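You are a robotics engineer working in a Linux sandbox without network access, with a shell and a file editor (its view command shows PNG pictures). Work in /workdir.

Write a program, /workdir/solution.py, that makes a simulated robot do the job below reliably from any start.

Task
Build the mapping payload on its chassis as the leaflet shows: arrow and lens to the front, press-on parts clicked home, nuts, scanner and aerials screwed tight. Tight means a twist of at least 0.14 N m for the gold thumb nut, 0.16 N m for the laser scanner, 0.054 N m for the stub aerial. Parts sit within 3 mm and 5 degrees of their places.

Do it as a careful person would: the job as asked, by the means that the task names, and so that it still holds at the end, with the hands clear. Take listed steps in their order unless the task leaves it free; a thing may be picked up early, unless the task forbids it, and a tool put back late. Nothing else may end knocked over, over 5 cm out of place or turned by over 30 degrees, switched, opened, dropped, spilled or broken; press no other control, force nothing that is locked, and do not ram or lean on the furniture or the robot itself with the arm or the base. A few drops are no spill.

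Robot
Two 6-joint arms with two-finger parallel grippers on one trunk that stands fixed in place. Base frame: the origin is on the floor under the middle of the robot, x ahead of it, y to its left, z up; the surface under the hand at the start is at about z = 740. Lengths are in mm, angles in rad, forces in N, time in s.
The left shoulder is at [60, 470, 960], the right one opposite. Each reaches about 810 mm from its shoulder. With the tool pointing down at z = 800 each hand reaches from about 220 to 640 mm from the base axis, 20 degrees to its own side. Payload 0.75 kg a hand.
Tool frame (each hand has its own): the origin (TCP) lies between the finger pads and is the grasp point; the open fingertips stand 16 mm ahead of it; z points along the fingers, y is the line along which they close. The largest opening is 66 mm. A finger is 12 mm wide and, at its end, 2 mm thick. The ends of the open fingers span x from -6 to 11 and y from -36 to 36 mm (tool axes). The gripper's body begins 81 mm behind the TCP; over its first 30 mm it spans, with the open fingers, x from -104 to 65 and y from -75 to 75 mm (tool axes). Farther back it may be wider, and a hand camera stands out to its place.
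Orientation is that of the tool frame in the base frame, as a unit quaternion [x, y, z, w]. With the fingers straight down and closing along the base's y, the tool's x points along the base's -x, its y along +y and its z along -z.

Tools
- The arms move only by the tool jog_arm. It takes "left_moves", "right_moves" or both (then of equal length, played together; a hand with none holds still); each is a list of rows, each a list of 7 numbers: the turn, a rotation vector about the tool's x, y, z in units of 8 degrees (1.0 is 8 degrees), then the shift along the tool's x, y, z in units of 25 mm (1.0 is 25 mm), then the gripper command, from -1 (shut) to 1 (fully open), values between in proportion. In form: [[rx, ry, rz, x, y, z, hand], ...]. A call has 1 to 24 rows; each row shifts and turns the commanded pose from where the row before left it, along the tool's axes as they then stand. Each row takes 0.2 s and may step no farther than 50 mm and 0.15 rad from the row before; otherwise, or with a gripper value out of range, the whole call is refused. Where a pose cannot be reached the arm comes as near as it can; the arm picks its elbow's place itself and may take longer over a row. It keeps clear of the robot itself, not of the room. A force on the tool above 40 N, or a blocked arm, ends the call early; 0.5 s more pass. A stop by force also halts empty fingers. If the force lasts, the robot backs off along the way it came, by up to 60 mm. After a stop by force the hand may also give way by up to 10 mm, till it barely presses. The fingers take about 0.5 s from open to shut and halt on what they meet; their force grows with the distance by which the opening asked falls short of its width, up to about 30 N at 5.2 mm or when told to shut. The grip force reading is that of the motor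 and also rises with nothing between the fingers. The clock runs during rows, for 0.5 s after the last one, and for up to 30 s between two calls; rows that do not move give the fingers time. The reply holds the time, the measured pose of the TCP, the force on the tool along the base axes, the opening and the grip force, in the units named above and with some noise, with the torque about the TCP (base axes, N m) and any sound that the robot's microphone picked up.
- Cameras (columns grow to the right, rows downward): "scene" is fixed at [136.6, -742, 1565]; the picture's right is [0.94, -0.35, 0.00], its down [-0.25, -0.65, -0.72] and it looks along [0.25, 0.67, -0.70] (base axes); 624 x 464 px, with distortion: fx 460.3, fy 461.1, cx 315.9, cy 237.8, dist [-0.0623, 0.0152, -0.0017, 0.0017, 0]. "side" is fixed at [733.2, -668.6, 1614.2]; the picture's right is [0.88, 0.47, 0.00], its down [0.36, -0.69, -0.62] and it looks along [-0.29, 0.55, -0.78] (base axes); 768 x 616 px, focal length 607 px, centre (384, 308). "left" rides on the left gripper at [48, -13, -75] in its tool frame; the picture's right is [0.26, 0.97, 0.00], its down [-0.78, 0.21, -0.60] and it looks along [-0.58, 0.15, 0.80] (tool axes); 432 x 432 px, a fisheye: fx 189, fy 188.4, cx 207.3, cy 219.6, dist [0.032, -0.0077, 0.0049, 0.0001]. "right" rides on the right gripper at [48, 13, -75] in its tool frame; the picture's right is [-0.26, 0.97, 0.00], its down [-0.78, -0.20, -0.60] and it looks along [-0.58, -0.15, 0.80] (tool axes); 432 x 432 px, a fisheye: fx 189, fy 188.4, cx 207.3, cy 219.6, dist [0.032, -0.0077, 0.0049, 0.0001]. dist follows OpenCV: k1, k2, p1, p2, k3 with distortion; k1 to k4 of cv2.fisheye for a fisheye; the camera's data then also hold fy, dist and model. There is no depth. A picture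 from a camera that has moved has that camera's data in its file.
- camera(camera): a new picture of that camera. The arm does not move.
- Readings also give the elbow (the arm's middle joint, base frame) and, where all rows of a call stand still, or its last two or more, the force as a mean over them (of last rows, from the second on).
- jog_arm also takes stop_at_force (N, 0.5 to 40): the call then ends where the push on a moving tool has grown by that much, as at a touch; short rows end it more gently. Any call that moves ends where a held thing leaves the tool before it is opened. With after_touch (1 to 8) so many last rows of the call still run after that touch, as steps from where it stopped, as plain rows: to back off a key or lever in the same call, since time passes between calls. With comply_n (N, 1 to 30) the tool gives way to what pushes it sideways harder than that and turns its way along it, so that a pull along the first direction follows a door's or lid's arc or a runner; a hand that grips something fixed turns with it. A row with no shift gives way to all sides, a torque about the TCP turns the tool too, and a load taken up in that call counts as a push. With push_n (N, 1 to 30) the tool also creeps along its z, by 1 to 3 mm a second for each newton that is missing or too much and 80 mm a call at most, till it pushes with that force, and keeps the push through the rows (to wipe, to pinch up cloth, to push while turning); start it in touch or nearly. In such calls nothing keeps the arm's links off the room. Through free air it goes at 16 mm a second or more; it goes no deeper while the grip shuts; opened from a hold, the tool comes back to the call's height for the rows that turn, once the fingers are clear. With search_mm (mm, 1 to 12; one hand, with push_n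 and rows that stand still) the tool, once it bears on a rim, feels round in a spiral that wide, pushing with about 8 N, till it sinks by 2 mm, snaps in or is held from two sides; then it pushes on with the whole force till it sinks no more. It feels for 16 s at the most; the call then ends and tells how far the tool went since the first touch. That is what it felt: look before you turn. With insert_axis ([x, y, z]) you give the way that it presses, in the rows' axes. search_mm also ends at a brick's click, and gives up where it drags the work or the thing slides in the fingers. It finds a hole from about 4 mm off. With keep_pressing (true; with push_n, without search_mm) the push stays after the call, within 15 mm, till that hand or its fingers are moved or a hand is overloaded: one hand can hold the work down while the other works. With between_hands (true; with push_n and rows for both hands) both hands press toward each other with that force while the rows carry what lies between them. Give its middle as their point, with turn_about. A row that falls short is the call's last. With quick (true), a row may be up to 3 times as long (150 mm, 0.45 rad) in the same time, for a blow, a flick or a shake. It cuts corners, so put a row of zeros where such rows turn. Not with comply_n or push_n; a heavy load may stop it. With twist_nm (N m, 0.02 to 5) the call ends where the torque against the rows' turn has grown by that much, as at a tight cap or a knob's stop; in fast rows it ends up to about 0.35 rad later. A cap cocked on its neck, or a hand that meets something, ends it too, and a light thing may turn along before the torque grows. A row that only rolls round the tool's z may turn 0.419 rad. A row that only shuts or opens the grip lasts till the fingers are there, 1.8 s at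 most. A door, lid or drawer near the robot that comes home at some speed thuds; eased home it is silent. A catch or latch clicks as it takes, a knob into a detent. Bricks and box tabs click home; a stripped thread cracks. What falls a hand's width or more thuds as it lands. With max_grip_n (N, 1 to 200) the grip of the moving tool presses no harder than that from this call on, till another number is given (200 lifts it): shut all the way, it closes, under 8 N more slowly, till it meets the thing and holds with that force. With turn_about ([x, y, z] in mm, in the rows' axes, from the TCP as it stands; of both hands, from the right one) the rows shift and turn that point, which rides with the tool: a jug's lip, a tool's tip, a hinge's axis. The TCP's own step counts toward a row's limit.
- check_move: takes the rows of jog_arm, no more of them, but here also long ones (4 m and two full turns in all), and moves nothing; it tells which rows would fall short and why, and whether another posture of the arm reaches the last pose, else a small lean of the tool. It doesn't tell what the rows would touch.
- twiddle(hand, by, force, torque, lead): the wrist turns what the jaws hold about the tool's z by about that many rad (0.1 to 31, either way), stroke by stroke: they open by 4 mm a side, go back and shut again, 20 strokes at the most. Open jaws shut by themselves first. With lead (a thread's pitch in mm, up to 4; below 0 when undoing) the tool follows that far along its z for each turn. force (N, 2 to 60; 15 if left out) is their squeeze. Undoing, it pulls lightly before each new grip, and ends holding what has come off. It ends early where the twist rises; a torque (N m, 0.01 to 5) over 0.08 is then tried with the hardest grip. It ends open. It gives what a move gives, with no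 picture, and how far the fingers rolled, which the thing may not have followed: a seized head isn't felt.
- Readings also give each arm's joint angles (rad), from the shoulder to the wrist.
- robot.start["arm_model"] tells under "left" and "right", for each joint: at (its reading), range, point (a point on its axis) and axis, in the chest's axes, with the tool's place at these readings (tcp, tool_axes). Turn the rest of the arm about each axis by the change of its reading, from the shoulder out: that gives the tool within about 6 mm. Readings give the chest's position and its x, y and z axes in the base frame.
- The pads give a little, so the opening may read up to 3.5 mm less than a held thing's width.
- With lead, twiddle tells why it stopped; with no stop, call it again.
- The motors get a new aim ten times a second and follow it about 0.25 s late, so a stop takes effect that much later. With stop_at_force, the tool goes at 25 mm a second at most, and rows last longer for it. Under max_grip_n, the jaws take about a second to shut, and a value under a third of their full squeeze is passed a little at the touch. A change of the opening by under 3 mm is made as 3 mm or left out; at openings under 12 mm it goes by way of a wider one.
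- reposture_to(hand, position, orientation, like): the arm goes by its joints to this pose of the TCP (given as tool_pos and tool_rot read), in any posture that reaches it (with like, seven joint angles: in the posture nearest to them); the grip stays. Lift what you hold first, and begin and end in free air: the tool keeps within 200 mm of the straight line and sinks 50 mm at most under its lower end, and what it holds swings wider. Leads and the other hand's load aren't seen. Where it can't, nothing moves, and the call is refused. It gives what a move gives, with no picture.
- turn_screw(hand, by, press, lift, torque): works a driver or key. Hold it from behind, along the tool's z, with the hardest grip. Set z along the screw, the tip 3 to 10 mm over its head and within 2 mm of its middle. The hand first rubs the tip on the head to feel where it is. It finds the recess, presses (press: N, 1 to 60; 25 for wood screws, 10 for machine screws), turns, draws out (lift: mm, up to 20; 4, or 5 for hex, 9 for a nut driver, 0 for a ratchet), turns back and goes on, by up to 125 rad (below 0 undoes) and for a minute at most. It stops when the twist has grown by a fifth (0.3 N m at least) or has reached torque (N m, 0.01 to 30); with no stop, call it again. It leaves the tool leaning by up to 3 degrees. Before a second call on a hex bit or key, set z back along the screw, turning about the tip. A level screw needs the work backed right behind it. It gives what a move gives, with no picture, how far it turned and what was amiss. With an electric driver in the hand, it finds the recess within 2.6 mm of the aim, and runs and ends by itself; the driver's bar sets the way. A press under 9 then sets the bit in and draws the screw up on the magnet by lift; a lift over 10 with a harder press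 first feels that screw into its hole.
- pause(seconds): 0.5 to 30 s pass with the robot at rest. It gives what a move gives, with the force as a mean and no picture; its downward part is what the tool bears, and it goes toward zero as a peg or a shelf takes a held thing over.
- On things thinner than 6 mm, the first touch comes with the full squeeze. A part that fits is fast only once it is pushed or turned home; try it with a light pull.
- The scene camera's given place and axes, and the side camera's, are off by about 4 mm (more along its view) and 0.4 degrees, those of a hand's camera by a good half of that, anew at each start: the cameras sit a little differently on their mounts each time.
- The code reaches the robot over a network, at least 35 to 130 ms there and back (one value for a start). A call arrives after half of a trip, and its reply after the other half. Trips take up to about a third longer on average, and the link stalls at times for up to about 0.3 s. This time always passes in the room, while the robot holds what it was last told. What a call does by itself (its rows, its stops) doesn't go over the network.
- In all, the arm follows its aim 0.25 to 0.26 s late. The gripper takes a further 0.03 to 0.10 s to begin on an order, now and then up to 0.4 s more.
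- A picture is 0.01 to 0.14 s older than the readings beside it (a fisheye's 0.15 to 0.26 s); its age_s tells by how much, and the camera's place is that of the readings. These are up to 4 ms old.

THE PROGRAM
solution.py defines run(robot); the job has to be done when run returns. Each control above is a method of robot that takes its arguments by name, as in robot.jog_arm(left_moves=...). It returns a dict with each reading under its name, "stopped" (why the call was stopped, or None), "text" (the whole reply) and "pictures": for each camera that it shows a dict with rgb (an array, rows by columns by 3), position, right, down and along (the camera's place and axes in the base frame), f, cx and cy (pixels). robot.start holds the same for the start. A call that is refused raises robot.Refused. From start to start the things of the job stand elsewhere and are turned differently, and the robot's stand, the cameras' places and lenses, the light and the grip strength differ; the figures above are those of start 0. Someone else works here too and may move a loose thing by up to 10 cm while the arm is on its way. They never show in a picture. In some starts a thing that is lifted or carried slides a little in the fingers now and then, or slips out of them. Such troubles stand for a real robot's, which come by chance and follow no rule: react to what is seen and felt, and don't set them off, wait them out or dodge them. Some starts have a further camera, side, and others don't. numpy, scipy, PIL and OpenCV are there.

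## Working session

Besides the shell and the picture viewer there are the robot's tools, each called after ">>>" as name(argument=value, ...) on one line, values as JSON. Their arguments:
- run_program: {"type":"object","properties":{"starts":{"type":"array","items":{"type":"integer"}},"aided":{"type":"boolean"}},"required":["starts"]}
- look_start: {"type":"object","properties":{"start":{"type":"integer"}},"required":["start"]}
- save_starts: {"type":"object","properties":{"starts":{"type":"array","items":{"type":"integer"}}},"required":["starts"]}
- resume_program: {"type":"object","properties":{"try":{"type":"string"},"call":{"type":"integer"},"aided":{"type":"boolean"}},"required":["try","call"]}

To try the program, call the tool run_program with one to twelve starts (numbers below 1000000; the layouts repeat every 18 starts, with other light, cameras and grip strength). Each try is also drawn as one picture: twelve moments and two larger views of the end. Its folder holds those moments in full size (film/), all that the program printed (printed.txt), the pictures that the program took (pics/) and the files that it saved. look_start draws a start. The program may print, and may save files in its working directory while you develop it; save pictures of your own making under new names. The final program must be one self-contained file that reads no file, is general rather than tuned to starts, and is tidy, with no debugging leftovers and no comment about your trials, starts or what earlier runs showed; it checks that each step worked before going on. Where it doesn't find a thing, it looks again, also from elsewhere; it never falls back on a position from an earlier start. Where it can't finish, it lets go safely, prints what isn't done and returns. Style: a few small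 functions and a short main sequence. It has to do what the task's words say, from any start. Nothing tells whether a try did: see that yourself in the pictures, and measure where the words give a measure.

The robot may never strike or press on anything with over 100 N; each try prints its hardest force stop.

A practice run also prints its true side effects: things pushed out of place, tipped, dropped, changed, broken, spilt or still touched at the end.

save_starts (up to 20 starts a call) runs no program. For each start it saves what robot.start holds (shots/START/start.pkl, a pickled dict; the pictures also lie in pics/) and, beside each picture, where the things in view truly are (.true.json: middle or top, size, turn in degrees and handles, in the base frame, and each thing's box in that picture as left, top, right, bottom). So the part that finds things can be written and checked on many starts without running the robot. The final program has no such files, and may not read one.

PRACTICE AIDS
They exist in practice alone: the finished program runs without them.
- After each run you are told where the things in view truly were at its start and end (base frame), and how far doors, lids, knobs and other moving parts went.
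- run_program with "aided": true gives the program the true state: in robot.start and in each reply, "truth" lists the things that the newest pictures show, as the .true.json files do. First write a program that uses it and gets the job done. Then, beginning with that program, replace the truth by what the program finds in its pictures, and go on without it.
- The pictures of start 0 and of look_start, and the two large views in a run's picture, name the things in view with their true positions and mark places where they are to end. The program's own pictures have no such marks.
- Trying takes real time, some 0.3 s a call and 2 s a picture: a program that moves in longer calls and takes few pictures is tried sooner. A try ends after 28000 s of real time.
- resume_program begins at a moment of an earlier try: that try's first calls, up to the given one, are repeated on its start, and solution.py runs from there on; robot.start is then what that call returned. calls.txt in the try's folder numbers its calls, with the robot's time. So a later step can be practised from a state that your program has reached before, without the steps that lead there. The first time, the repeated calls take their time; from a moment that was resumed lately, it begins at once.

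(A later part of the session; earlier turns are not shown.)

```bash
cd /workdir; cat src/f_find.py
```

```text
# ----------------------------------------------------------------------------
# Finding things: a shape is drawn in many poses and compared with the picture
# ----------------------------------------------------------------------------

Find = collections.namedtuple("Find", "score pose")
STOCK = [["leaflet", "rack", "bridge", "scanner", "deck", "cradle"],
         ["board", "heat sink", "fan", "drive", "motion sensor", "camera"] + ["aerial"] * 2 + ["damper"] * 4 + ["nut"] * 2 + ["marker"] * 2]


def density(colours, paints, shade):
    """The odds of colours (points by anything by 3) for lit paints as against any colour, allowing for shade and gleam."""
    tone = paints[:, :3]
    scatter = (shade ** 2 * tone[:, :, None] * tone[:, None] + (70 * paints[:, 3, None, None]) ** 2
               + (3.5 + 0.025 * norm(tone))[:, None, None] ** 2 * np.eye(3))
    root = np.linalg.cholesky(np.linalg.inv(scatter))
    misfit = (((colours - tone[:, None]).astype(np.float32) @ root.astype(np.float32)) ** 2).sum(-1)
    return np.linalg.det(root)[:, None].astype(np.float32) * 3e5 / (1 + misfit / 6) ** 4.5


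def evidence(own, explained):
    """What a colour tells for a new thing, from its odds for that thing and for what is known."""
    return np.log((0.75 * own + 0.25 + 0.01 * explained) / (1 + 0.1 * explained))


class Sight:
    """A picture, with the odds for each pixel that it shows what is known to be there."""

    def __init__(self, picture, scene):
        self.picture = picture
        self.pixels = np.stack(np.meshgrid(*(np.arange(1, size, 3) for size in picture.rgb.shape[1::-1])), -1)
        self.rays = picture.rays(self.pixels).reshape(-1, 3)
        _, thing, _, _, paint = cast(scene[-2:], picture.pose[:3, 3], self.rays)
        hidden = (thing >= 0) | (paint[:, 3] >= 1) | ~picture.shows(self.pixels, 6).ravel()
        table = density(picture.smooth.reshape(1, -1, 3), np.array([[*(0.9 * np.array(TABLE[:3])), 0.12]]), 0.2)
        self.layers = np.dstack([table.reshape(picture.rgb.shape[:2]), ~self.enlarged(hidden)]).astype(np.float32)
        self.explain(scene[:-2])

    def enlarged(self, mask):
        mask = mask.reshape(self.pixels.shape[:2]).astype(np.uint8)
        return cv2.dilate(cv2.resize(mask, self.picture.rgb.shape[1::-1], interpolation=cv2.INTER_NEAREST), np.ones((5, 5))) > 0

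    def explain(self, scene, hiding=False):
        """Allows for the colours of further things, and for what they may be hiding."""
        _, thing, _, _, paint = cast(scene, self.picture.pose[:3, 3], self.rays)
        for each in np.unique(paint[thing >= 0], axis=0):
            mask = self.enlarged((thing >= 0) & (paint == each).all(1))
            odds = density(self.picture.smooth[mask][None], each[None] * [0.9, 0.9, 0.9, 1], 0.3)[0]
            self.layers[mask, 0] = np.maximum(self.layers[mask, 0], 6 * odds + (3000 if tuple(each) == PRINT else 10))
        if hiding:
            self.layers[self.enlarged(thing >= 0), 1] = 0

    def read(self, points):
        """At each point: the colour, the odds that it is explained, and whether it is open to view."""
        pixels = self.picture.project(points)
        explained, open_to_view = np.moveaxis(self.picture.colours(pixels, self.layers), -1, 0)
        return self.picture.colours(pixels), explained, open_to_view

    def worth(self, points):
        """How well points can be seen: the more the nearer and the steeper."""
        sight = self.picture.pose[:3, 3] - points
        return self.read(points)[2] * (300 * sight[..., 2] / (sight ** 2).sum(-1)) ** 2

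    def match(self, shape, pose, offsets, cells=22):
        """The best of some shifts of a pose; the score is the evidence for the thing, summed over its face in mm2."""
        eye = self.picture.pose[:3, 3]
        ahead = unit(carry(pose, shape.centre) - eye)
        across = unit(np.cross(ahead, pose[:3, np.argmax(shape.high - shape.low)] + 0.01))
        axes = np.array([across, np.cross(ahead, across)])
        corners = carry(pose, shape.points) - eye
        seen = corners @ axes.T / (corners @ ahead)[:, None]
        step = np.sqrt(np.ptp(seen, axis=0).prod()) / cells
        grid = np.stack(np.meshgrid(*(np.arange(a - 2 * step, b + 2.5 * step, step) for a, b in zip(seen.min(0), seen.max(0)))), -1)
        rays = unit(ahead + grid.reshape(-1, 2) @ axes)
        depth, thing, _, normal, paint = cast([(shape, pose)], eye, rays)
        hit = thing == 0
        if not hit.any():
            return Find(-np.inf, pose)
        rim = ~hit & (cv2.dilate(hit.reshape(grid.shape[:2]).astype(np.uint8), np.ones((5, 5))).ravel() > 0)
        points = eye + np.vstack([rays[hit] * depth[hit, None], rays[rim] * depth[hit].mean()])
        colours, explained, open_to_view = self.read(points[:, None] + offsets)
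        count = hit.sum()
        own = density(colours[:count], np.c_[lit(paint, normal), paint[:, 3]][hit], 0.27)
        votes = np.vstack([evidence(own, explained[:count]), np.log((1 + explained[count:]) / (6 + explained[count:]))])
        scores = (votes * open_to_view).sum(0) * (step * depth[hit].mean()) ** 2
        return Find(scores.max(), shift(*offsets[scores.argmax()]) @ pose)


def lattice(reach, count):
    """Level shifts on a square grid."""
    ticks = np.linspace(-reach, reach, count)
    return np.array(list(itertools.product(ticks, ticks, [0])))


@functools.lru_cache(None)
def attitudes(kind):
    """The ways in which a kind can rest on a level spot, the usual one first."""
    shape = SHAPES[kind]
    hull = ConvexHull(shape.points)
    middle = np.average(shape.centres, 0, [ConvexHull(solid.points).volume for solid in shape.solids])
    heights = -(hull.equations[:, :3] @ middle + hull.equations[:, 3])
    found = [LYING.get(kind, np.eye(4))]
    for down in [-UP, *np.eye(3), *-np.eye(3)]:
        near = hull.equations[:, :3] @ down > 0.85
        normal = hull.equations[near, :3][np.argmin(heights[near] - 0.3 * hull.equations[near, :3] @ down)] if near.any() else -found[0][2, :3]
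        period = SYMMETRY.get(kind, 360)
        if all(abs(normal[2] + other[2, 2]) > 0.3 or (period and abs(normal[2]) < 0.95 and abs(wrapped(heading(normal) - heading(-other[2]), period)) > 20)
               for other in found):
            pose = np.eye(4)
            pose[:3, :3] = Rotation.align_vectors([-UP], [normal])[0].as_matrix()
            found.append(shift(z=-carry(pose, shape.points)[:, 2].min()) @ pose)
    return [shift(*-carry(pose, shape.centre)[:2]) @ pose for pose in found]


def from_above(scene, spots):
    """The top of a scene over some spots: its height and its paint."""
    eye = np.array([400, 0, 1e5])
    depth, thing, _, _, paint = cast(scene, eye, unit(np.c_[spots[:, :2], np.full(len(spots), TABLE_Z)] - eye))
    return np.where(thing >= 0, eye[2] - np.sqrt(np.where(thing >= 0, depth, 1e5) ** 2 - norm(spots[:, :2] - eye[:2]) ** 2), TABLE_Z), paint


def suspects(sights, ground, kind, attitude, count):
    """The spots of the ground, a grid of points, where the pictures show most of a kind's colours."""
    shape = SHAPES[kind]
    step = shape.radius / 12
    tops, paints = from_above([(shape, shift(400, 0, TABLE_Z) @ attitude)], lattice(shape.radius, 25) + [400, 0, 0])
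    own = tops > TABLE_Z
    paints, shares = np.unique(paints[own], axis=0, return_counts=True)
    points = ground + (np.median(tops[own]) - TABLE_Z) * UP
    total, weight = np.full(ground.shape[:2], -0.1), np.full(ground.shape[:2], 0.1)
    for sight in sights:
        colours, explained, _ = sight.read(points)
        odd, worth = explained < 300, sight.worth(points)
        odds = np.zeros(odd.shape)
        odds[odd] = shares @ density(np.tile(colours[odd], (len(paints), 1, 1)), paints, 0.27) / shares.sum()
        total += worth * evidence(odds, explained).clip(-1)
        weight += worth
    size = np.sqrt(own.sum()) * step / 4
    scores = cv2.GaussianBlur(total / weight, (0, 0), 0.3 * size)
    peaks = (scores == cv2.dilate(scores, np.ones((int(size) + 3,) * 2))) & (scores > -0.5)
    return ground[peaks][np.argsort(-scores[peaks])[:count]]


def best_sights(sights, point, radius):
    around = (point + lattice(0.6 * radius, 3))[None]
    return sorted(sights, key=lambda sight: -sight.worth(around).mean() ** 0.5 * sight.read(around)[2].mean() ** 3)[:3]


def posed(sights, kind, spot, ways):
    """The pose near a spot of the ground that suits the pictures best; the first way to rest is the likeliest."""
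    shape = SHAPES[kind]
    sights = best_sights(sights, spot + 10 * UP, shape.radius)
    reach, finds = 5 + 0.3 * shape.radius, []
    for way in ways:
        yaws = range(0, (SYMMETRY.get(kind, 360) or 1) if abs(way[2, 2]) > 0.95 else 360, 15)
        rough = [sights[0].match(shape, shift(*spot) @ turn("z", yaw) @ way, lattice(reach, 7), 11) for yaw in yaws]
        for find in best(rough, 4):
            score, pose = sights[0].match(shape, find.pose, lattice(reach / 4, 5))
            score = np.mean([score] + [sight.match(shape, pose, lattice(3, 3)).score for sight in sights[1:]])
            finds.append(Find(score - 0.4 * shape.radius ** 2 * (way[2, :3] @ ways[0][2, :3] < 0.8), pose))
    return best(finds)[0]


def best(finds, count=1):
    return sorted(finds, key=lambda find: -find.score)[:count]


def candidates(sights, ground, kind, ways, count):
    """The likeliest poses of a kind anywhere on the ground, no two of them in one place."""
    shape, chosen = SHAPES[kind], []
    rough = [posed(sights, kind, spot, ways[:1]) for spot in suspects(sights, ground, kind, ways[0], count + 7)]
    spots = [under(ground, carry(find.pose, shape.centre)) for find in best(rough, count + 2)]
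    for find in best([posed(sights, kind, spot, ways) for spot in spots], len(spots)):
        if all(norm(carry(find.pose, shape.centre) - carry(other.pose, shape.centre)) > 14 for other in chosen):
            chosen.append(find)
    return chosen


def grid_of(low, high):
    return np.stack(np.meshgrid(*(np.arange(a, b, 4.0) for a, b in zip(low, high)), [TABLE_Z], indexing="ij"), -1)[:, :, 0]


def table_edges(sights):
    """The corners of the green table top, as far as it is within reach."""
    spots = grid_of((170, -760), (860, 760))
    green, seen = np.zeros(spots.shape[:2]), np.zeros(spots.shape[:2])
    for sight in sights:
        colours, worth = sight.read(spots)[0], sight.worth(spots)
        green += worth * (1.85 * colours[..., 1] > colours[..., 0] + colours[..., 2])
        seen += worth
    xs, ys = spots[green.sum(1) > 0.25 * seen.sum(1), 0, 0], spots[0, green.sum(0) > 0.25 * seen.sum(0), 1]
    return (xs.min() + 4, ys.min() + 28), (xs.max(), ys.max() - 28)


def ground_of(world, near=(0, 0), reach=np.inf):
    """A grid over the table and over what stands on it."""
    spots = grid_of(*np.clip([np.subtract(near[:2], reach), np.add(near[:2], reach)], *world.table))
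    tops, _ = from_above([(thing.shape, thing.pose) for thing in world.known if not thing.holder], spots.reshape(-1, 3))
    spots[..., 2] = cv2.medianBlur(tops.reshape(spots.shape[:2]).astype(np.float32), 3)
    return spots


def under(ground, point):
    """The spot of the ground under a point."""
    spots = ground.reshape(-1, 3)
    return np.r_[point[:2], spots[norm(spots[:, :2] - point[:2]).argmin(), 2]]


def sights_of(world, pictures):
    sights = []
    for picture in pictures:
        with world.recalled(picture):
            sights.append(Sight(picture, world.scene(picture.hand)))
    return sights


def usual_ways(kind):
    """How a kind rests at the start; the long deck may lie propped on something."""
    props = [shift(z=6), shift(z=12), shift(z=10) @ turn("y", 19), shift(z=10) @ turn("y", -19)] * (kind == "deck")
    return attitudes(kind)[:1] + props


def confirmed(world, sights, thing, pose):
    """Fits a thing that was found at a pose to the best pictures of it; tells how well it fits."""
    propped = thing.kind == "deck" or carry(pose, thing.shape.points)[:, 2].min() > TABLE_Z + 1
    world.reset(thing, pose, spread(5, 4, 5, 7) if propped else spread(4, 0.5, 0.7, 8))
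    qualities = []
    for sight in best_sights(sights, thing.centre, thing.shape.radius):
        with world.recalled(sight.picture):
            qualities.append(world.fit(sight.picture, thing))
    return max(qualities)


def take_stock(world, pictures):
    """Finds all the things in pictures of the whole table, the plainest first, and each on what was found before."""
    sights = sights_of(world, pictures)
    world.table = table_edges(sights)
    for kinds in STOCK:
        ground = ground_of(world)
        for kind, count in collections.Counter(kinds).items():
            finds = candidates(sights, ground, kind, usual_ways(kind), count)
            for find in (finds + [Find(-np.inf, world.chassis.pose)] * count)[:count]:
                thing = world.add(kind, find.pose, spread(1, 1, 1, 1))
                thing.lost = np.isinf(find.score) or confirmed(world, sights, thing, find.pose) < 0.3 and find.score < 0
                for sight in sights:
                    sight.explain([(thing.shape, thing.pose)] * (not thing.lost), hiding=kind == "deck")
```

```bash
cd /workdir; cat src/g_plan.py
```

```text
# ----------------------------------------------------------------------------
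# Planning: which arm takes a part, by which grip, and by way of which spots
# ----------------------------------------------------------------------------

Grip = collections.namedtuple("Grip", "pose width cost")
Hold = collections.namedtuple("Hold", "hand grip part stroke", defaults=[0])
Leg = collections.namedtuple("Leg", "cost take put last")
DOWN = turn("y", 180)
REGRIP = 3.0


def grips(spot, width, azimuths, floor=None, inset=4.5, most=55, cost=0.0):
    """Grips on a spot of a part, closing along y turned by each azimuth, leaning by up to most degrees.

    The fingertips go inset beyond the spot or, given a floor, down to that height on the part."""
    out = []
    for azimuth, lean in itertools.product(azimuths, range(-most, most + 1, 5)):
        sine, cosine = abs(np.sin(np.radians(lean))), np.cos(np.radians(lean))
        depth = inset if floor is None else (spot[2] - floor - 5 * sine) / cosine
        out.append(Grip(shift(*spot) @ turn("z", azimuth) @ turn("y", lean) @ DOWN @ shift(*(depth * UP - TIP)), width, cost))
    return out


ALONG_X, ALONG_Y, ALL_ROUND = (90, 270), (0, 180), range(0, 360, 10)
GRIPS = {
    "damper": [g._replace(cost=3.0 * (g.pose[2, 0] > -0.3)) for g in grips((0, 0, 8), 16, [0], inset=4.5, most=135)],
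    "deck": [g for y in (0, 15, -15, 30, -30) for g in grips((0, y, 2.5), 58, ALONG_X, floor=0.5, cost=abs(y) / 30)],
    "board": [g for y in (0, 18, -18, 25, -25) for g in grips((0, y, 4), 45, ALONG_X, floor=1.0, cost=abs(y) / 30)],
    "heat sink": grips((0, 0, 10), 42, ALONG_X + ALONG_Y, floor=4),
    "fan": grips((0, 0, 6), 40, [0], floor=1.5),
    "motion sensor": grips((0, 0, 13), 22, ALONG_X, floor=7) + grips((0, 0, 13), 20, ALONG_Y, floor=7),
    "camera": grips((0, 0, 20), 22, ALONG_Y, floor=13) + grips((-8.2, 0, 18), 40.4, ALONG_X, most=135, cost=0.3),
    "bridge": [g for y in (0, 15, -15, 30, -30) for g in grips((0, y, 44), 48, ALONG_X, inset=4, cost=abs(y) / 30)],
    "nut": grips((0, 0, 9), 20, [0], floor=4.5),
    "scanner": grips((0, 0, 45), 56, [0], inset=5),
    "marker": grips((0, 0, 12), 18, [0]),
    "drive": [g for z in (28, 35) for g in grips((-1.5, 0, z), 34, ALONG_Y, inset=4, most=135)] + grips((0, 0, 35), 12, ALONG_X),
    "aerial": [g for z, width in ((32, 13.5), (48, 10), (58, 9.4), (68, 8.8)) for g in grips((0, 0, z), width, [0], most=60, cost=(z - 32) / 14)],
}


def rough_grips(thing):
    """Grips from any side that are good enough to bring a part to a better spot."""
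    if thing.kind == "deck":
        return [g for y in DECK_STUDS for azimuth in ALL_ROUND
                for g in grips((0, y, 28), 4.6, [azimuth], inset=12, cost=3 * np.sin(np.radians(azimuth)) ** 2)]
    if thing.kind == "bridge" and thing.pose[2, 2] > 0.9:
        return grips((0, 0, 50), 9.4, ALL_ROUND, floor=46.5)
    out = []
    for azimuth in ALL_ROUND:
        points = carry(turn("z", -azimuth) @ thing.pose, thing.shape.points)
        low, high = points.min(0), points.max(0)
        for floor, offset in itertools.product((low[2] + 1.5, high[2] - 6), (0, 0.2, -0.2)) if high[1] - low[1] < 57 else ():
            spot = np.r_[(low + high)[:2] / 2, floor + 3] + [offset * (high[0] - low[0]), 0, 0]
            out += grips(carry(turn("z", azimuth), spot), high[1] - low[1], [azimuth], floor, cost=3 * abs(offset) + 0.4 * (floor > low[2] + 2))
    return [grip._replace(pose=inverse(thing.pose) @ grip.pose) for grip in out]


def variants(kind):
    period = SYMMETRY.get(kind, 360) or 15
    return np.array([turn("z", angle) for angle in range(0, 360, period)])


class Field:
    """A shape's distances on a grid, to look many points up at once."""

    def __init__(self, shape, step):
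        self.low, self.step = (shape.low - 12).astype(np.float32), step
        xs, ys, zs = (np.arange(a, b + 12, step) for a, b in zip(self.low, shape.high))
        plane = np.stack(np.meshgrid(0, ys, zs, indexing="ij"), -1).reshape(-1, 3)
        self.values = np.array([shape.distance(plane + [x, 0, 0]).reshape(len(ys), -1) for x in xs], np.float32)

    def __call__(self, points):
        cells = ((points - self.low) / self.step + 0.5).astype(np.int16).clip(0, np.array(self.values.shape, np.int16) - 1)
        return self.values[cells[..., 0], cells[..., 1], cells[..., 2]]


@functools.lru_cache(None)
def hand_fields():
    solids = hand_shape("right", 0).solids
    return Field(Shape(solids[0:4:2]), 1.0), Field(Shape(solids[4:]), 3.0)


def room(side, tools, gaps, points):
    """How near the hand comes to any of the points, for each tool pose and opening."""
    finger, body = hand_fields()
    found = np.full(len(tools), 12.0)
    for first in range(0, len(tools) * (len(points) > 0), 64):
        some = slice(first, first + 64)
        local = (points - tools[some, None, :3, 3]).astype(np.float32) @ tools[some, :3, :3].astype(np.float32)
        local[..., 1] *= 1 if side == "right" else -1
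        found[some] = body(local).min(1) - 3
        local[..., 1] = np.abs(local[..., 1]) - gaps[some, None] / 2
        found[some] = np.minimum(found[some], finger(local).min(1))
    return found


def above_table(side, tools, gaps):
    """How far the fingertips stay above the table, and the rest of the hand off the table and the robot's body."""
    points = hand_shape(side, 0).points
    x, z = (tools[:, k, :3] @ points.T + tools[:, k, 3:] for k in (0, 2))
    fingers, off_body = points[:, 2] > -60, np.maximum(x - 195, z - 850 - 300 * (np.abs(tools[:, 1, 3:]) > 330))
    return z[:, fingers].min(1) - np.abs(tools[:, 2, 1]) * gaps / 2 - TABLE_Z, np.minimum(np.where(fingers, np.inf, z - TABLE_Z), off_body + 3).min(1)


def obstacles(world, near, but=(), reach=230):
    """Points on all that stands about a spot, the nearest closest together."""
    points = np.vstack([carry(t.pose, t.shape.skin) for t in world.things if t not in but and not t.lost and not t.holder])
    away = norm((points - near)[:, :2])
    points, away = points[away < reach], away[away < reach]
    cells = np.c_[away < 55, (points / np.where(away < 55, 2.0, 6.0)[:, None]).round()]
    return points[np.unique(cells, axis=0, return_index=True)[1]]


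def strain(hand, tools, caution):
    """The cost of tool poses to the arm: infinite out of reach, high when stretched or leaning far."""
    joints = solve(hand.side, tools) - hand.errors[OFFSETS]
    lean = np.arccos(np.clip(-tools[..., 2, 2], -1, 1))
    return np.where(leeway(joints) > 0, 0.6 * lean ** 2 + 1.2 * np.exp(-leeway(joints) / caution), np.inf)


def clear_of(some, points, slack, least):
    """Those of some grips that keep clear of points on the part itself."""
    poses, widths, _ = (np.array(column) for column in zip(*some))
    return list(itertools.compress(some, np.minimum(*(room(side, poses, widths + slack, points) for side in SHOULDER)) > least))


@functools.lru_cache(None)
def firm_grips(kind):
    return clear_of(GRIPS[kind], SHAPES[kind].skin, 6, 1)


class Station:
    """A pose of a part, with the cost of holding it there for each arm and grip; after setbacks, other grips get a chance."""

    caution = 0.15

    def __init__(self, world, thing, pose, slack=14, rough=None):
        self.world, self.thing, self.pose, self.checked = world, thing, pose, False
        self.grips = rough or firm_grips(thing.kind)
        self.parts = pose[None] if rough else pose @ variants(thing.kind)
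        poses, widths, costs = (np.array(column) for column in zip(*self.grips))
        self.tools = (self.parts[:, None] @ poses).reshape(-1, 4, 4)
        self.gaps = np.tile(np.minimum(widths + slack, 66), len(self.parts))
        self.each = np.full((2, len(self.tools)), np.inf)
        for each, hand in zip(self.each, world.hands):
            free = np.flatnonzero((self.tools[:, 2, 2] < -0.4) & (norm(self.tools[:, :3, 3] - HAND * self.tools[:, :3, 2] - SHOULDER[hand.side]) < 606))
            if len(free):
                tips, body = above_table(hand.side, self.tools[free], self.gaps[free])
                near = np.where((tips > 0.2) & (body > 3), np.exp(-(body.clip(3) - 3) / 5), np.inf)
                each[free] = strain(hand, self.tools[free], self.caution) + near + costs[free % len(costs)] / 2
        self.each += 0.5 * thing.setbacks * world.whims.random(self.each.shape)

    @property
    def cost(self):
        return self.each.reshape(2, len(self.parts), -1).min(1)

    def check(self):
        """Adds what it costs to come near other things."""
        points = obstacles(self.world, carry(self.pose, self.thing.shape.centre), [self.thing])
        for costs, hand in zip(self.each, self.world.hands):
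            free = np.isfinite(costs)
            left = room(hand.side, self.tools[free], self.gaps[free], points)
            costs[free] += np.where(left > -1.2, 3 * np.exp(-left / 2.5) + 8 * (left < 0.4), np.inf)
        self.checked = True
        return self

    def hold(self, arm, grip):
        variant = self.each[arm].reshape(len(self.parts), -1)[:, grip].argmin()
        return Hold(self.world.hands[arm], self.grips[grip], self.parts[variant])


class Turning(Station):
    """The seat of a threaded part: a grip is the better there, the longer the clockwise stroke that it allows."""

    caution = 0.3

    def check(self):
        each = super().check().each.reshape(2, len(self.parts), -1)
        joints = np.array([solve(side, self.tools) for side in SHOULDER]).reshape(*each.shape, 6)
        steps = np.abs(joints - np.roll(joints, 1, axis=1))
        each += np.where(steps.max(-1) < 0.75, steps @ [8, 8, 4, 3, 3, 0], np.inf)
        strokes = np.arange(2, 17)
        worst = np.maximum.accumulate([np.roll(each, k, axis=1) for k in range(17)])[strokes]
        totals = worst + 16 / strokes[:, None, None, None]
        self.each, self.strokes = totals.min(0).reshape(2, -1), 15 * strokes[totals.argmin(0)]
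        return self

    def hold(self, arm, grip):
        variant = self.each[arm].reshape(len(self.parts), -1)[:, grip].argmin()
        return super().hold(arm, grip)._replace(stroke=self.strokes[arm, variant, grip])


def free_spots(world, thing):
    """A few open spots of the table: good for the left arm, for the right one, and for both."""
    spots = np.array(list(itertools.product(range(240, 601, 20), range(-440, 441, 20))), float)
    points = obstacles(world, np.zeros(3), [thing], np.inf)
    tree = cKDTree(points[:, :2])
    size = np.sort(thing.shape.high - thing.shape.low)[1] / 2
    opening = np.minimum(tree.query(spots)[0] - size, 110)
    misses = [np.abs(norm(spots - shoulder[:2]) - 450) for shoulder in SHOULDER.values()]
    chosen = []
    for miss in (np.maximum(*misses), *misses):
        score = np.where(opening > 18, opening - 0.7 * miss, -np.inf)
        for _ in range(3):
            for spot in chosen:
                score[norm(spots - spot) < 55] = -np.inf
            if np.isfinite(score.max()):
                chosen.append(spots[score.argmax()])
    return chosen, points


def rests(world, thing):
    """Poses on open spots of the table, where the part can be put down and taken anew."""
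    spots, points = free_spots(world, thing)
    ways = [turn("z", yaw) for yaw in range(0, SYMMETRY.get(thing.kind, 360) or 1, 30)]
    if thing.pose[2, 2] < 0.7:
        ways += [turn("z", yaw) @ shift(*-thing.centre[:2], -TABLE_Z) @ thing.pose for yaw in range(0, 360, 30)]
    poses = [shift(*spot, TABLE_Z) @ way for spot, way in itertools.product(spots, ways)]
    low, high = thing.shape.low - 14, thing.shape.high + 14
    return [pose for pose in poses for local in [carry(inverse(pose), points)] if not ((local > low) & (local < high)).all(1).any()]


def lowest(costs):
    return np.unravel_index(costs.argmin(), costs.shape)


def onward(stations, goal):
    """For each station: the cost from there to the goal, with a further regrip at most, and the stations that this leans on."""
    costs = np.array([station.cost for station in stations])
    direct = (costs + goal.cost).min((1, 2))
    second = costs + direct[:, None, None] + REGRIP
    by_second = (costs + second.min(0)).reshape(len(costs), -1)
    helpers = second.argmin(0).ravel()[by_second.argmin(1)]
    leaning = [[station, stations[k]] if far < near else [station] for station, k, far, near in zip(stations, helpers, by_second.min(1), direct)]
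    return np.minimum(direct, by_second.min(1)), leaning


def first_leg(start, puts, stations, goal, limit):
    """The cheapest way to take the part and put it on one of the stations, if it costs less than limit in all."""
    while True:
        costs, leaning = onward(stations, goal)
        totals = start.cost + np.array([put.cost for put in puts]) + costs[:, None, None] + REGRIP
        index, arm, grip = lowest(totals)
        unchecked = [station for station in [puts[index], *leaning[index]] if not station.checked]
        if totals.min() >= limit:
            return None
        if not unchecked:
            return Leg(totals.min(), start.hold(arm, grip), puts[index].hold(arm, grip), False)
        unchecked[0].check()


def plan(world, thing, goal):
    """The first leg of the cheapest way of a part to its seat."""
    start = Station(world, thing, thing.pose).check()
    best = lowest(start.cost + goal.cost)
    leg = Leg((start.cost + goal.cost)[best], start.hold(*best), goal.hold(*best), True)
    stations = [Station(world, thing, pose) for pose in rests(world, thing)] if leg.cost > REGRIP + goal.cost.min() + 0.5 else []
    if stations:
        leg = first_leg(start, stations, stations, goal, leg.cost) or leg
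    rough = rough_grips(thing) if stations and start.cost.min() > 2.5 else []
    if rough:
        costs = Station(world, thing, thing.pose, 12, rough).check().cost.min(0)
        rough = [rough[k] for k in np.argsort(costs)[:12]]
        alike = [s for s in stations if s.pose[2, :3] @ thing.pose[2, :3] > 0.85]
        puts = [Station(world, thing, s.pose, 12, rough) for s in stations]
        for put, station in zip(puts, stations):
            put.each += 1.5 if station in alike else np.inf
        leg = first_leg(Station(world, thing, thing.pose, 12, rough).check(), puts, stations, goal, leg.cost) or leg
    return leg
```

```bash
cd /workdir; cat src/h_skills.py src/i_handle.py
```

```text
# ----------------------------------------------------------------------------
# Moving and looking
# ----------------------------------------------------------------------------

PARKING = {side: shift(300, 450 * np.sign(shoulder[1]), 960) @ DOWN for side, shoulder in SHOULDER.items()}


def height_map(world, margin):
    """Looks up the top of all that stands within margin of some points."""
    heights = np.full((240, 320), TABLE_Z if world.table else TABLE_Z + 100, np.float32)
    heights[:36] = 840

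    def cells(points):
        return tuple(np.moveaxis(((points[..., :2] + [0, 800]) / 5).astype(int).clip(0, [239, 319]), -1, 0))

    for thing in world.things:
        if not thing.holder and not thing.lost:
            points = carry(thing.pose, thing.shape.skin)
            np.maximum.at(heights, cells(points), points[:, 2])
    heights = cv2.dilate(heights, cv2.getStructuringElement(cv2.MORPH_ELLIPSE, (2 * (margin // 5) + 1,) * 2))
    return lambda points: heights[cells(points)]


def route(world, hand, goal, margin=25):
    """Joints that take the tool up, over all that is in the way, and down to the goal."""
    ends = np.array([hand.true_joints, solve(hand.side, goal)])
    count = int(max(norm(goal[:3, 3] - hand.pose[:3, 3]) / 15, np.abs(ends[1] - ends[0]).max() / 0.08)) + 2
    tools = np.array([tool_pose(hand.side, joints) for joints in np.linspace(*ends, count)])
    tools[:, :3, 3] = np.linspace(hand.pose[:3, 3], goal[:3, 3], count)
    skin = hand_shape(hand.side, round(max(hand.gap, hand.opening))).skin[::4]
    if hand.load:
        skin = np.vstack([skin, carry(hand.load.place, hand.load.shape.skin)])
    points = skin @ tools[:, :3, :3].swapaxes(1, 2) + tools[:, None, :3, 3]
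    needed = tools[:, 2, 3] + (height_map(world, margin)(points) + margin - points[..., 2]).max(1).clip(0)
    tools[:, 2, 3] = np.minimum(np.maximum.accumulate(needed), np.maximum.accumulate(needed[::-1])[::-1])
    tools = np.concatenate([line(hand.pose, tools[0]), tools[1:-1], line(tools[-1], goal)])
    path = np.unwrap(solve(hand.side, tools), axis=0).clip(LOWEST - 0.12, HIGHEST + 0.04)
    return [joints - hand.error(joints) for joints in path]


def line(start, end, spacing=8):
    """Tool poses along the straight way between two."""
    step = difference(start, end)
    return np.array([nudged(start, k * step) for k in np.linspace(0, 1, int(norm(step[:3]) / spacing) + 2)])


def travel(world, hand, goal):
    hand.follow(route(world, hand, goal), 0.085)


def glide(hand, goal, rest=1, free=True):
    """Takes the tool straight to a pose, through free air or else into touch."""
    hand.follow([hand.joints_for(pose) for pose in line(hand.pose, goal)[1:]], 0.028, rest, None if free else 0.0)


def settle(hand, goal, point, slack, tries=3):
    """Comes down on a pose, anew if a point of the tool misses its place by more than slack (across, up)."""
    for left in range(tries - 1, -1, -1):
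        glide(hand, goal)
        miss = carry(hand.pose, point) - carry(goal, point)
        if not left or (norm(miss[:2]) < slack[0] and abs(miss[2]) < slack[1]):
            return miss
        glide(hand, shift(z=8) @ goal, rest=0)


def viewpoint(world, hand, target, distance, swing=0, lean=0, roll=0):
    """A tool pose within reach from which the camera sees a point past the fingertips, or None.

    The angles count from the way the arm reaches out; the lean is changed as far as need be."""
    leans = np.arange(-30, 66, 5)
    behind = shift(*(distance * np.array([0.2, 0, -0.98]) - MOUNT[hand.side][:3, 3]))
    spot = shift(*target) @ turn("z", heading(target - SHOULDER[hand.side]) + swing)
    tools = np.array([spot @ turn("y", -angle) @ DOWN @ turn("z", roll) @ behind for angle in leans])
    points = hand_shape(hand.side, 66).skin[::4] @ tools[:, :3, :3].swapaxes(1, 2) + tools[:, None, :3, 3]
    free = (points[..., 2] - height_map(world, 20)(points)).min(1) > 20
    costs = np.where(free & (leeway(solve(hand.side, tools)) > 0.1), np.abs(leans - lean), np.inf)
    return tools[costs.argmin()] if np.isfinite(costs.min()) else None


def look(world, hand, *things):
    """Takes a picture and fits the things to it; tells how well each of them fits."""
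    picture = world.shoot(hand)
    return [(world.fit_load if thing and thing.holder else world.fit)(picture, thing) for thing in things]


def other(world, hand):
    return world.hands[hand is world.hands[0]]


def parked(hand):
    return norm(hand.pose[:3, 3] - PARKING[hand.side][:3, 3]) < 40


def park(world, hand):
    if not parked(hand):
        travel(world, hand, PARKING[hand.side])


def overlook(hand, x, y, lean):
    """A tool pose high over the hand's own half of the table."""
    return shift(x, y * np.sign(SHOULDER[hand.side][1]), 975) @ turn("y", -lean) @ DOWN


def find_chassis(world, hand):
    """Looks for the chassis with a hand whose errors are not yet known."""
    for spot in [(440, 60, 15), (400, -20, 20), (440, 160, 20), (340, 60, 25)]:
        travel(world, hand, overlook(hand, *spot))
        picture = world.shoot(hand)
        world.fit(picture, None)
        sight, shape = Sight(picture, world.scene(hand)[-2:]), SHAPES["chassis"]
        pose = sight.match(shape, shift(500, 0, TABLE_Z), lattice(240, 41)).pose
        pose = max((sight.match(shape, pose @ turn("z", yaw), lattice(16, 9)) for yaw in range(-9, 10, 3)), key=lambda find: find.score).pose
        chassis = world.chassis or world.add("chassis", shift(*pose[:3, 3]), spread(40, 0.2, 0.05, 0.15))
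        if world.fit(picture, chassis, pose) >= 0.3:
            world.chassis = chassis
            return
        world.things = [thing for thing in world.things if thing is world.chassis]
    raise Setback("the chassis is not to be seen")


def calibrate(world, hand):
    """Learns an arm's errors by looking at the chassis from all round."""
    middle = carry(world.chassis.pose, [0, 60 * np.sign(SHOULDER[hand.side][1]), PLATE_Z])
    for view in [(240, 0, 15, 0), (230, 40, 25, 0), (220, 20, 25, 80), (230, -40, 35, 20), (220, -20, 15, -80), (220, 0, 25, -150)]:
        pose = viewpoint(world, hand, middle, *view)
        if pose is not None:
            travel(world, hand, pose)
            look(world, hand, None, world.chassis)


def survey(world, hand):
    """Pictures of the hand's half of the table."""
    pictures = []
    park(world, other(world, hand))
    for spot in [(480, 40, 30), (500, 250, 30), (500, 470, 25), (400, 480, 5), (380, 260, 10), (280, 60, 5), (290, 330, 0)]:
        travel(world, hand, overlook(hand, *spot))
        pictures.append(world.shoot(hand))
        world.fit(pictures[-1], world.chassis)
    return pictures


def get_bearings(world):
    """Learns the errors of both arms, and where everything lies."""
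    pictures = []
    for hand in world.hands:
        park(world, other(world, hand))
        find_chassis(world, hand)
        calibrate(world, hand)
        pictures += survey(world, hand)
    take_stock(world, pictures)


def close_ups(world, point, distance, count=2):
    """Pictures of a point from several sides, by the arm that is better placed for them."""
    offers = []
    for hand in world.hands:
        views = (viewpoint(world, hand, point, far * distance, swing, 15) for far in (1, 1.3, 1.7) for swing in (25, -25, 0))
        poses = list(itertools.islice((pose for pose in views if pose is not None), count))
        cost = abs(norm((point - SHOULDER[hand.side])[:2]) - 380) + 100 * parked(hand) - 500 * len(poses)
        offers.append((cost, hand, sorted(poses, key=lambda pose: norm(pose[:3, 3] - hand.pose[:3, 3]))))
    _, hand, poses = min(offers, key=lambda offer: offer[0])
    park(world, other(world, hand))
    pictures = []
    for pose in poses:
        travel(world, hand, pose)
        pictures.append(world.shoot(hand))
    return pictures


def inspect(world, thing):
    """Looks at a loose part from near by, to see just how it lies; tells whether it is still there."""
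    pictures = close_ups(world, thing.centre, max(150, 2 * thing.shape.radius))
    thing.lost = True
    sights, spot = sights_of(world, pictures), under(ground_of(world, thing.centre, 60), thing.centre)
    ways = [shift(*-spot) @ thing.pose] + usual_ways(thing.kind) + attitudes(thing.kind)[1:] * (thing.setbacks > 0)
    find = posed(sights, thing.kind, spot, ways) if sights else Find(0, None)
    quality = confirmed(world, sights, thing, find.pose) if find.score > 0 else 0
    note(world, "inspect", thing.kind, 10 * find.score / thing.shape.radius ** 2, quality, truly(world, thing))
    thing.lost = quality < 0.35
    return not thing.lost


def search(world, thing):
    """Looks for a lost part round where it was last seen, and then all over the table."""
    last = np.r_[np.clip(thing.centre[:2], *world.table), TABLE_Z]
    for reach in (160, np.inf):
        pictures = close_ups(world, last, 250, 3) if reach < np.inf else [p for hand in world.hands for p in survey(world, hand)]
        sights, ways = sights_of(world, pictures), usual_ways(thing.kind) + attitudes(thing.kind)[1:]
        for find in candidates(sights, ground_of(world, last, reach), thing.kind, ways, 1)[:2] if sights else ():
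            note(world, "search", thing.kind, reach, 10 * find.score / thing.shape.radius ** 2, find.pose[:3, 3])
            if find.score > 0:
                world.reset(thing, find.pose, spread(4, 1, 1, 8))
                if inspect(world, thing):
                    return
    raise Setback(f"the {thing.kind} is nowhere to be seen")
# ----------------------------------------------------------------------------
# Taking parts up, setting them down and pressing them home
# ----------------------------------------------------------------------------

def grasp(world, thing, hold, slack=14):
    """Shuts the fingers on a part."""
    hand, grip = hold.hand, hold.grip
    park(world, other(world, hand))
    thing.place = thing.place @ min(variants(thing.kind), key=lambda v: norm(difference(thing.pose @ v, hold.part)[3:]))
    hand.opening = min(grip.width + slack, 66)
    clear = carry(thing.pose, thing.shape.points)[:, 2].max() - carry(thing.pose @ grip.pose, TIP)[2]
    travel(world, hand, shift(z=clear + 22) @ thing.pose @ grip.pose)
    if look(world, hand, thing)[0] < 0.3:
        raise Setback(f"the {thing.kind} is not where it was")
    glide(hand, shift(z=12) @ thing.pose @ grip.pose)
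    look(world, hand, thing)
    miss = settle(hand, thing.pose @ grip.pose, TIP, (1.3, 1.0))
    quality = look(world, hand, thing)[0]
    note(world, "at", thing.kind, hand.side, "miss", miss, "q", quality)
    if norm(miss) > 4:
        raise Setback(f"the fingers do not get round the {thing.kind}")
    hand.grip(0)
    if not 0.55 * grip.width - 2 < hand.gap < grip.width + 8:
        raise Setback(f"the fingers missed the {thing.kind}")
    centred = inverse(hand.pose) @ thing.pose
    centred[1, 3] -= carry(centred @ grip.pose, TIP)[1]
    world.reset(thing, hand.pose @ centred, spread(0.3, 0.3, 1, 1), hand)
    world.loosen(thing, 2.0 if thing.kind == "damper" else 0.8, 4)
    hand.load = thing


def take(world, thing, hold):
    """Grips a part and lifts it."""
    hand = hold.hand
    grasp(world, thing, hold)
    glide(hand, shift(z=30) @ hand.pose)
    quality = look(world, hand, thing)[0]
    note(world, "held", quality, difference(inverse(hold.grip.pose), thing.place) * DEG, "gap", hand.gap, "of", hold.grip.width)
    if quality < 0.18:
        raise Setback(f"the {thing.kind} lies askew in the fingers")


def bent(hand, point, force):
    """How far the joints give when the tool pushes straight down on a point."""
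    return jacobian(hand.side, hand.true_joints, point)[2] * -force / 1000 / STIFFNESS


def bear(hand, point, force, rest=3):
    """Pushes straight down on a point, from where the joints were last led."""
    aim = hand.aimed(hand.goal, hand.way) + bent(hand, point, force)
    hand.send([(hand.aim + aim) / 2] * (rest > 0) + [aim] * max(rest, 1))


def relax(hand):
    """Takes the push off, and leaves the tool where it is."""
    hand.goal, hand.way = hand.joints.copy(), np.zeros(6)
    hand.send(np.linspace(hand.aim, hand.aimed(hand.goal, hand.way), 3)[1:])


def let_go(world, hand, slack=8):
    """Opens the fingers and lifts them off what they held."""
    relax(hand)
    if hand.load:
        world.reset(hand.load, hand.load.pose, spread(1.5, 1.5, 2, 3))
    hand.load = None
    hand.grip(hand.gap + 2 + slack)
    glide(hand, shift(z=30) @ hand.pose)


def set_down(world, thing, hold):
    """Puts the held part on the table."""
    hand = hold.hand
    travel(world, hand, shift(z=20) @ hold.part @ inverse(thing.place))
    look(world, hand, thing)
    glide(hand, shift(z=6) @ hold.part @ inverse(thing.place))
    glide(hand, shift(z=-1) @ hold.part @ inverse(thing.place), free=False)
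    bear(hand, thing.centre, 1.5)
    note(world, "set down", difference(hold.part, thing.pose) * DEG)
    where = thing.pose[:2, 3] - hold.part[:2, 3]
    let_go(world, hand, 12)
    world.reset(thing, shift(*where) @ hold.part, spread(2.5, 0.2, 0.3, 8))
    quality = look(world, hand, thing)[0]
    note(world, "lies", quality, truly(world, thing))
    if quality < 0.4:
        raise Setback(f"the {thing.kind} did not stay as it was put")


def put_aside(world, hand):
    """Puts the held part on an open spot of the table, by whatever grip it is held."""
    thing, arm = hand.load, world.hands.index(hand)
    grip = [Grip(inverse(thing.place), hand.gap, 0)]
    stations = sorted((Station(world, thing, pose, 12, grip) for pose in rests(world, thing)), key=lambda station: station.cost[arm, 0])
    station = min((station.check() for station in stations[:12]), key=lambda station: station.cost[arm, 0], default=None)
    if station and np.isfinite(station.cost[arm, 0]):
        return set_down(world, thing, station.hold(arm, 0))
    spot = min(free_spots(world, thing)[0], key=lambda spot: abs(norm(spot - SHOULDER[hand.side][:2]) - 380))
    pose = shift(*spot, TABLE_Z) @ turn("z", heading(spot - SHOULDER[hand.side][:2])) @ DOWN @ thing.place
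    bottom = min(carry(pose, thing.shape.points)[:, 2].min(), TABLE_Z - TIP[2] - 1)
    return set_down(world, thing, Hold(hand, None, shift(z=TABLE_Z - bottom) @ pose))


def bring(world, thing, goal):
    """Takes a part up by a grip that suits its seat, putting it down to grip it anew if need be."""
    for _ in range(5):
        leg = plan(world, thing, goal)
        note(world, "PLAN", thing.kind, leg.cost, leg.take.hand.side, leg.last, (leg.take.part @ leg.take.grip.pose)[:3, 2], (leg.put.part @ leg.put.grip.pose)[:3, 2], leg.put.part[:3, 3])
        if not np.isfinite(leg.cost):
            break
        take(world, thing, leg.take)
        if leg.last:
            return leg.put
        set_down(world, thing, leg.put)
    raise Setback(f"there is no way to grip the {thing.kind}")


class Fitting:
    """A held part on its way into its seat on a base. Offsets count outward from the arm, across, and up."""

    def __init__(self, world, thing, base, seat, rim):
        self.world, self.thing, self.base, self.seat, self.hand = world, thing, base, seat, thing.holder
        self.rim, self.top = rim, rim - 0.8
        self.axes = turn("z", heading((base.pose @ seat)[:3, 3] - SHOULDER[self.hand.side]))[:3, :3]

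    def tool(self, *offset):
        return shift(*self.axes @ offset) @ self.base.pose @ self.seat @ inverse(self.thing.place)

    @property
    def offset(self):
        return (self.thing.pose - self.base.pose @ self.seat)[:3, 3] @ self.axes

    @property
    def snapped(self):
        return self.world.clicks > 0

    def look(self):
        """Looks at the part and at what it goes on; tells how well the part is seen."""
        qualities = look(self.world, self.hand, *dict.fromkeys([self.world.chassis, self.base, self.thing]))
        note(self.world, "look", *qualities, self.offset, truly(self.world, self.thing))
        return qualities[-1]

    def lean_on(self, force, *offset, rest=1):
        """Leads the part to an offset while it bears down."""
        goal = self.hand.joints_for(self.tool(*offset))
        self.hand.way = np.where(np.abs(goal - self.hand.goal) > 3e-4, np.sign(goal - self.hand.goal), self.hand.way)
        self.hand.way[1], self.hand.goal = 1, goal
        bear(self.hand, self.thing.pose[:3, 3], force, rest)

    def sweep(self, lane, reach, force=3.0):
        """Sets the part on the rim short of the opening and slides it outward; tells whether it went in."""
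        rim, hand = self.rim, self.hand
        glide(hand, self.tool(-reach - 1, lane, rim + 3))
        lane -= np.clip(self.offset[1] - lane, -1, 1) / 2
        glide(hand, self.tool(-reach - 0.5, lane, rim - 2), rest=0, free=False)
        self.lean_on(force, -reach - 0.5, lane, min(self.offset[2], rim - 1))
        track = [self.offset]
        for ahead in np.arange(-reach + 0.5, reach + 4):
            self.top = max(self.top, self.offset[2])
            blocked = self.offset[0] < ahead - 4.5 and self.offset[2] < rim - 0.5
            if self.snapped or blocked or self.offset[2] < min(self.top - 2.2, rim) or self.offset[0] > reach:
                break
            self.lean_on(force, ahead, lane, self.offset[2], rest=0)
            track.append(self.offset)
        note(self.world, "sweep", lane, " ".join("(%.1f %.1f %.1f)" % tuple(t) for t in track), self.snapped, blocked)
        return self.snapped or blocked or self.offset[2] < min(self.top - 2.2, rim)

    def sink(self):
        """Follows the part down as far as it goes under a light push; tells whether it is seen to be in."""
        hand = self.hand
        while self.offset[2] > 2.5 and not self.snapped:
            height = self.offset[2]
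            glide(hand, self.tool(*self.offset[:2], max(height - 8, 1)), rest=0, free=False)
            bear(hand, self.thing.pose[:3, 3], 3)
            note(self.world, "sink", self.offset, hand.force)
            if self.offset[2] > height - 1:
                break
        hand.goal = hand.joints.copy()
        self.look()
        return self.snapped or (norm(self.offset[:2]) < 2.5 and self.offset[2] < min(self.rim + 0.5, 10))

    def enter(self):
        """Comes near in stages, looking at the part and its base, and feels for the opening lane by lane."""
        travel(self.world, self.hand, self.tool(-6, 0, self.rim + 25))
        self.look()
        for lane, reach in [(0, 3), (1.8, 3), (-1.8, 3), (0.6, 4.5), (-0.6, 4.5), (3.4, 4), (-3.4, 4)]:
            glide(self.hand, self.tool(-reach - 3, lane, self.rim + 9))
            self.look()
            if self.sweep(lane, reach) and self.sink():
                return
            glide(self.hand, self.tool(*self.offset[:2], self.rim + 12), rest=0, free=False)
        raise Setback(f"the {self.thing.kind} does not go in")


def force_home(world, hand, point, most, clicks):
    """Pushes down on a point harder and harder, till the count of clicks is reached."""
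    start = hand.pose
    for force in range(6, most + 1, 3):
        if world.clicks >= clicks or hand.stopped or norm(hand.force) > 33:
            break
        bear(hand, point, force)
        note(world, "push", force, difference(start, hand.pose)[:3], hand.force, world.clicks, (hand.stopped or "")[:60])


def pokes(thing, spot):
    """Tool poses that set the lowest corner of the shut fingertips on a spot of a part."""
    out = [Grip(shift(*spot) @ turn("z", azimuth) @ turn("y", lean) @ DOWN @ shift(*-TIP + [np.clip(lean / 3, -4.6, 4.6), 0, 0]), 0, 0)
           for azimuth in ALL_ROUND for lean in range(-60, 61, 5)]
    return clear_of(out, thing.shape.skin[thing.shape.skin[:, 2] > spot[2] + 1], 0, 2.5)


def push_on(world, thing, most, clicks):
    """Presses on the middle of a part with the shut fingertips, if they can get at it."""
    spot = (500 - thing.shape.cast(np.array([0.1, 0.1, 500]), -UP[None])[0][0]) * UP
    station = Station(world, thing, thing.pose, 0, pokes(thing, spot)).check()
    if not np.isfinite(station.cost.min()):
        return
    hand, grip = station.hold(*lowest(station.cost))[:2]
    park(world, other(world, hand))
    hand.opening = 0
    travel(world, hand, shift(z=20) @ thing.pose @ grip.pose)
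    look(world, hand, thing)
    settle(hand, shift(z=3) @ thing.pose @ grip.pose, TIP, (1.2, 2.0))
    glide(hand, shift(z=-1) @ thing.pose @ grip.pose, rest=0, free=False)
    force_home(world, hand, carry(thing.pose, spot), most, clicks)
    relax(hand)
    glide(hand, shift(z=25) @ hand.pose)
```

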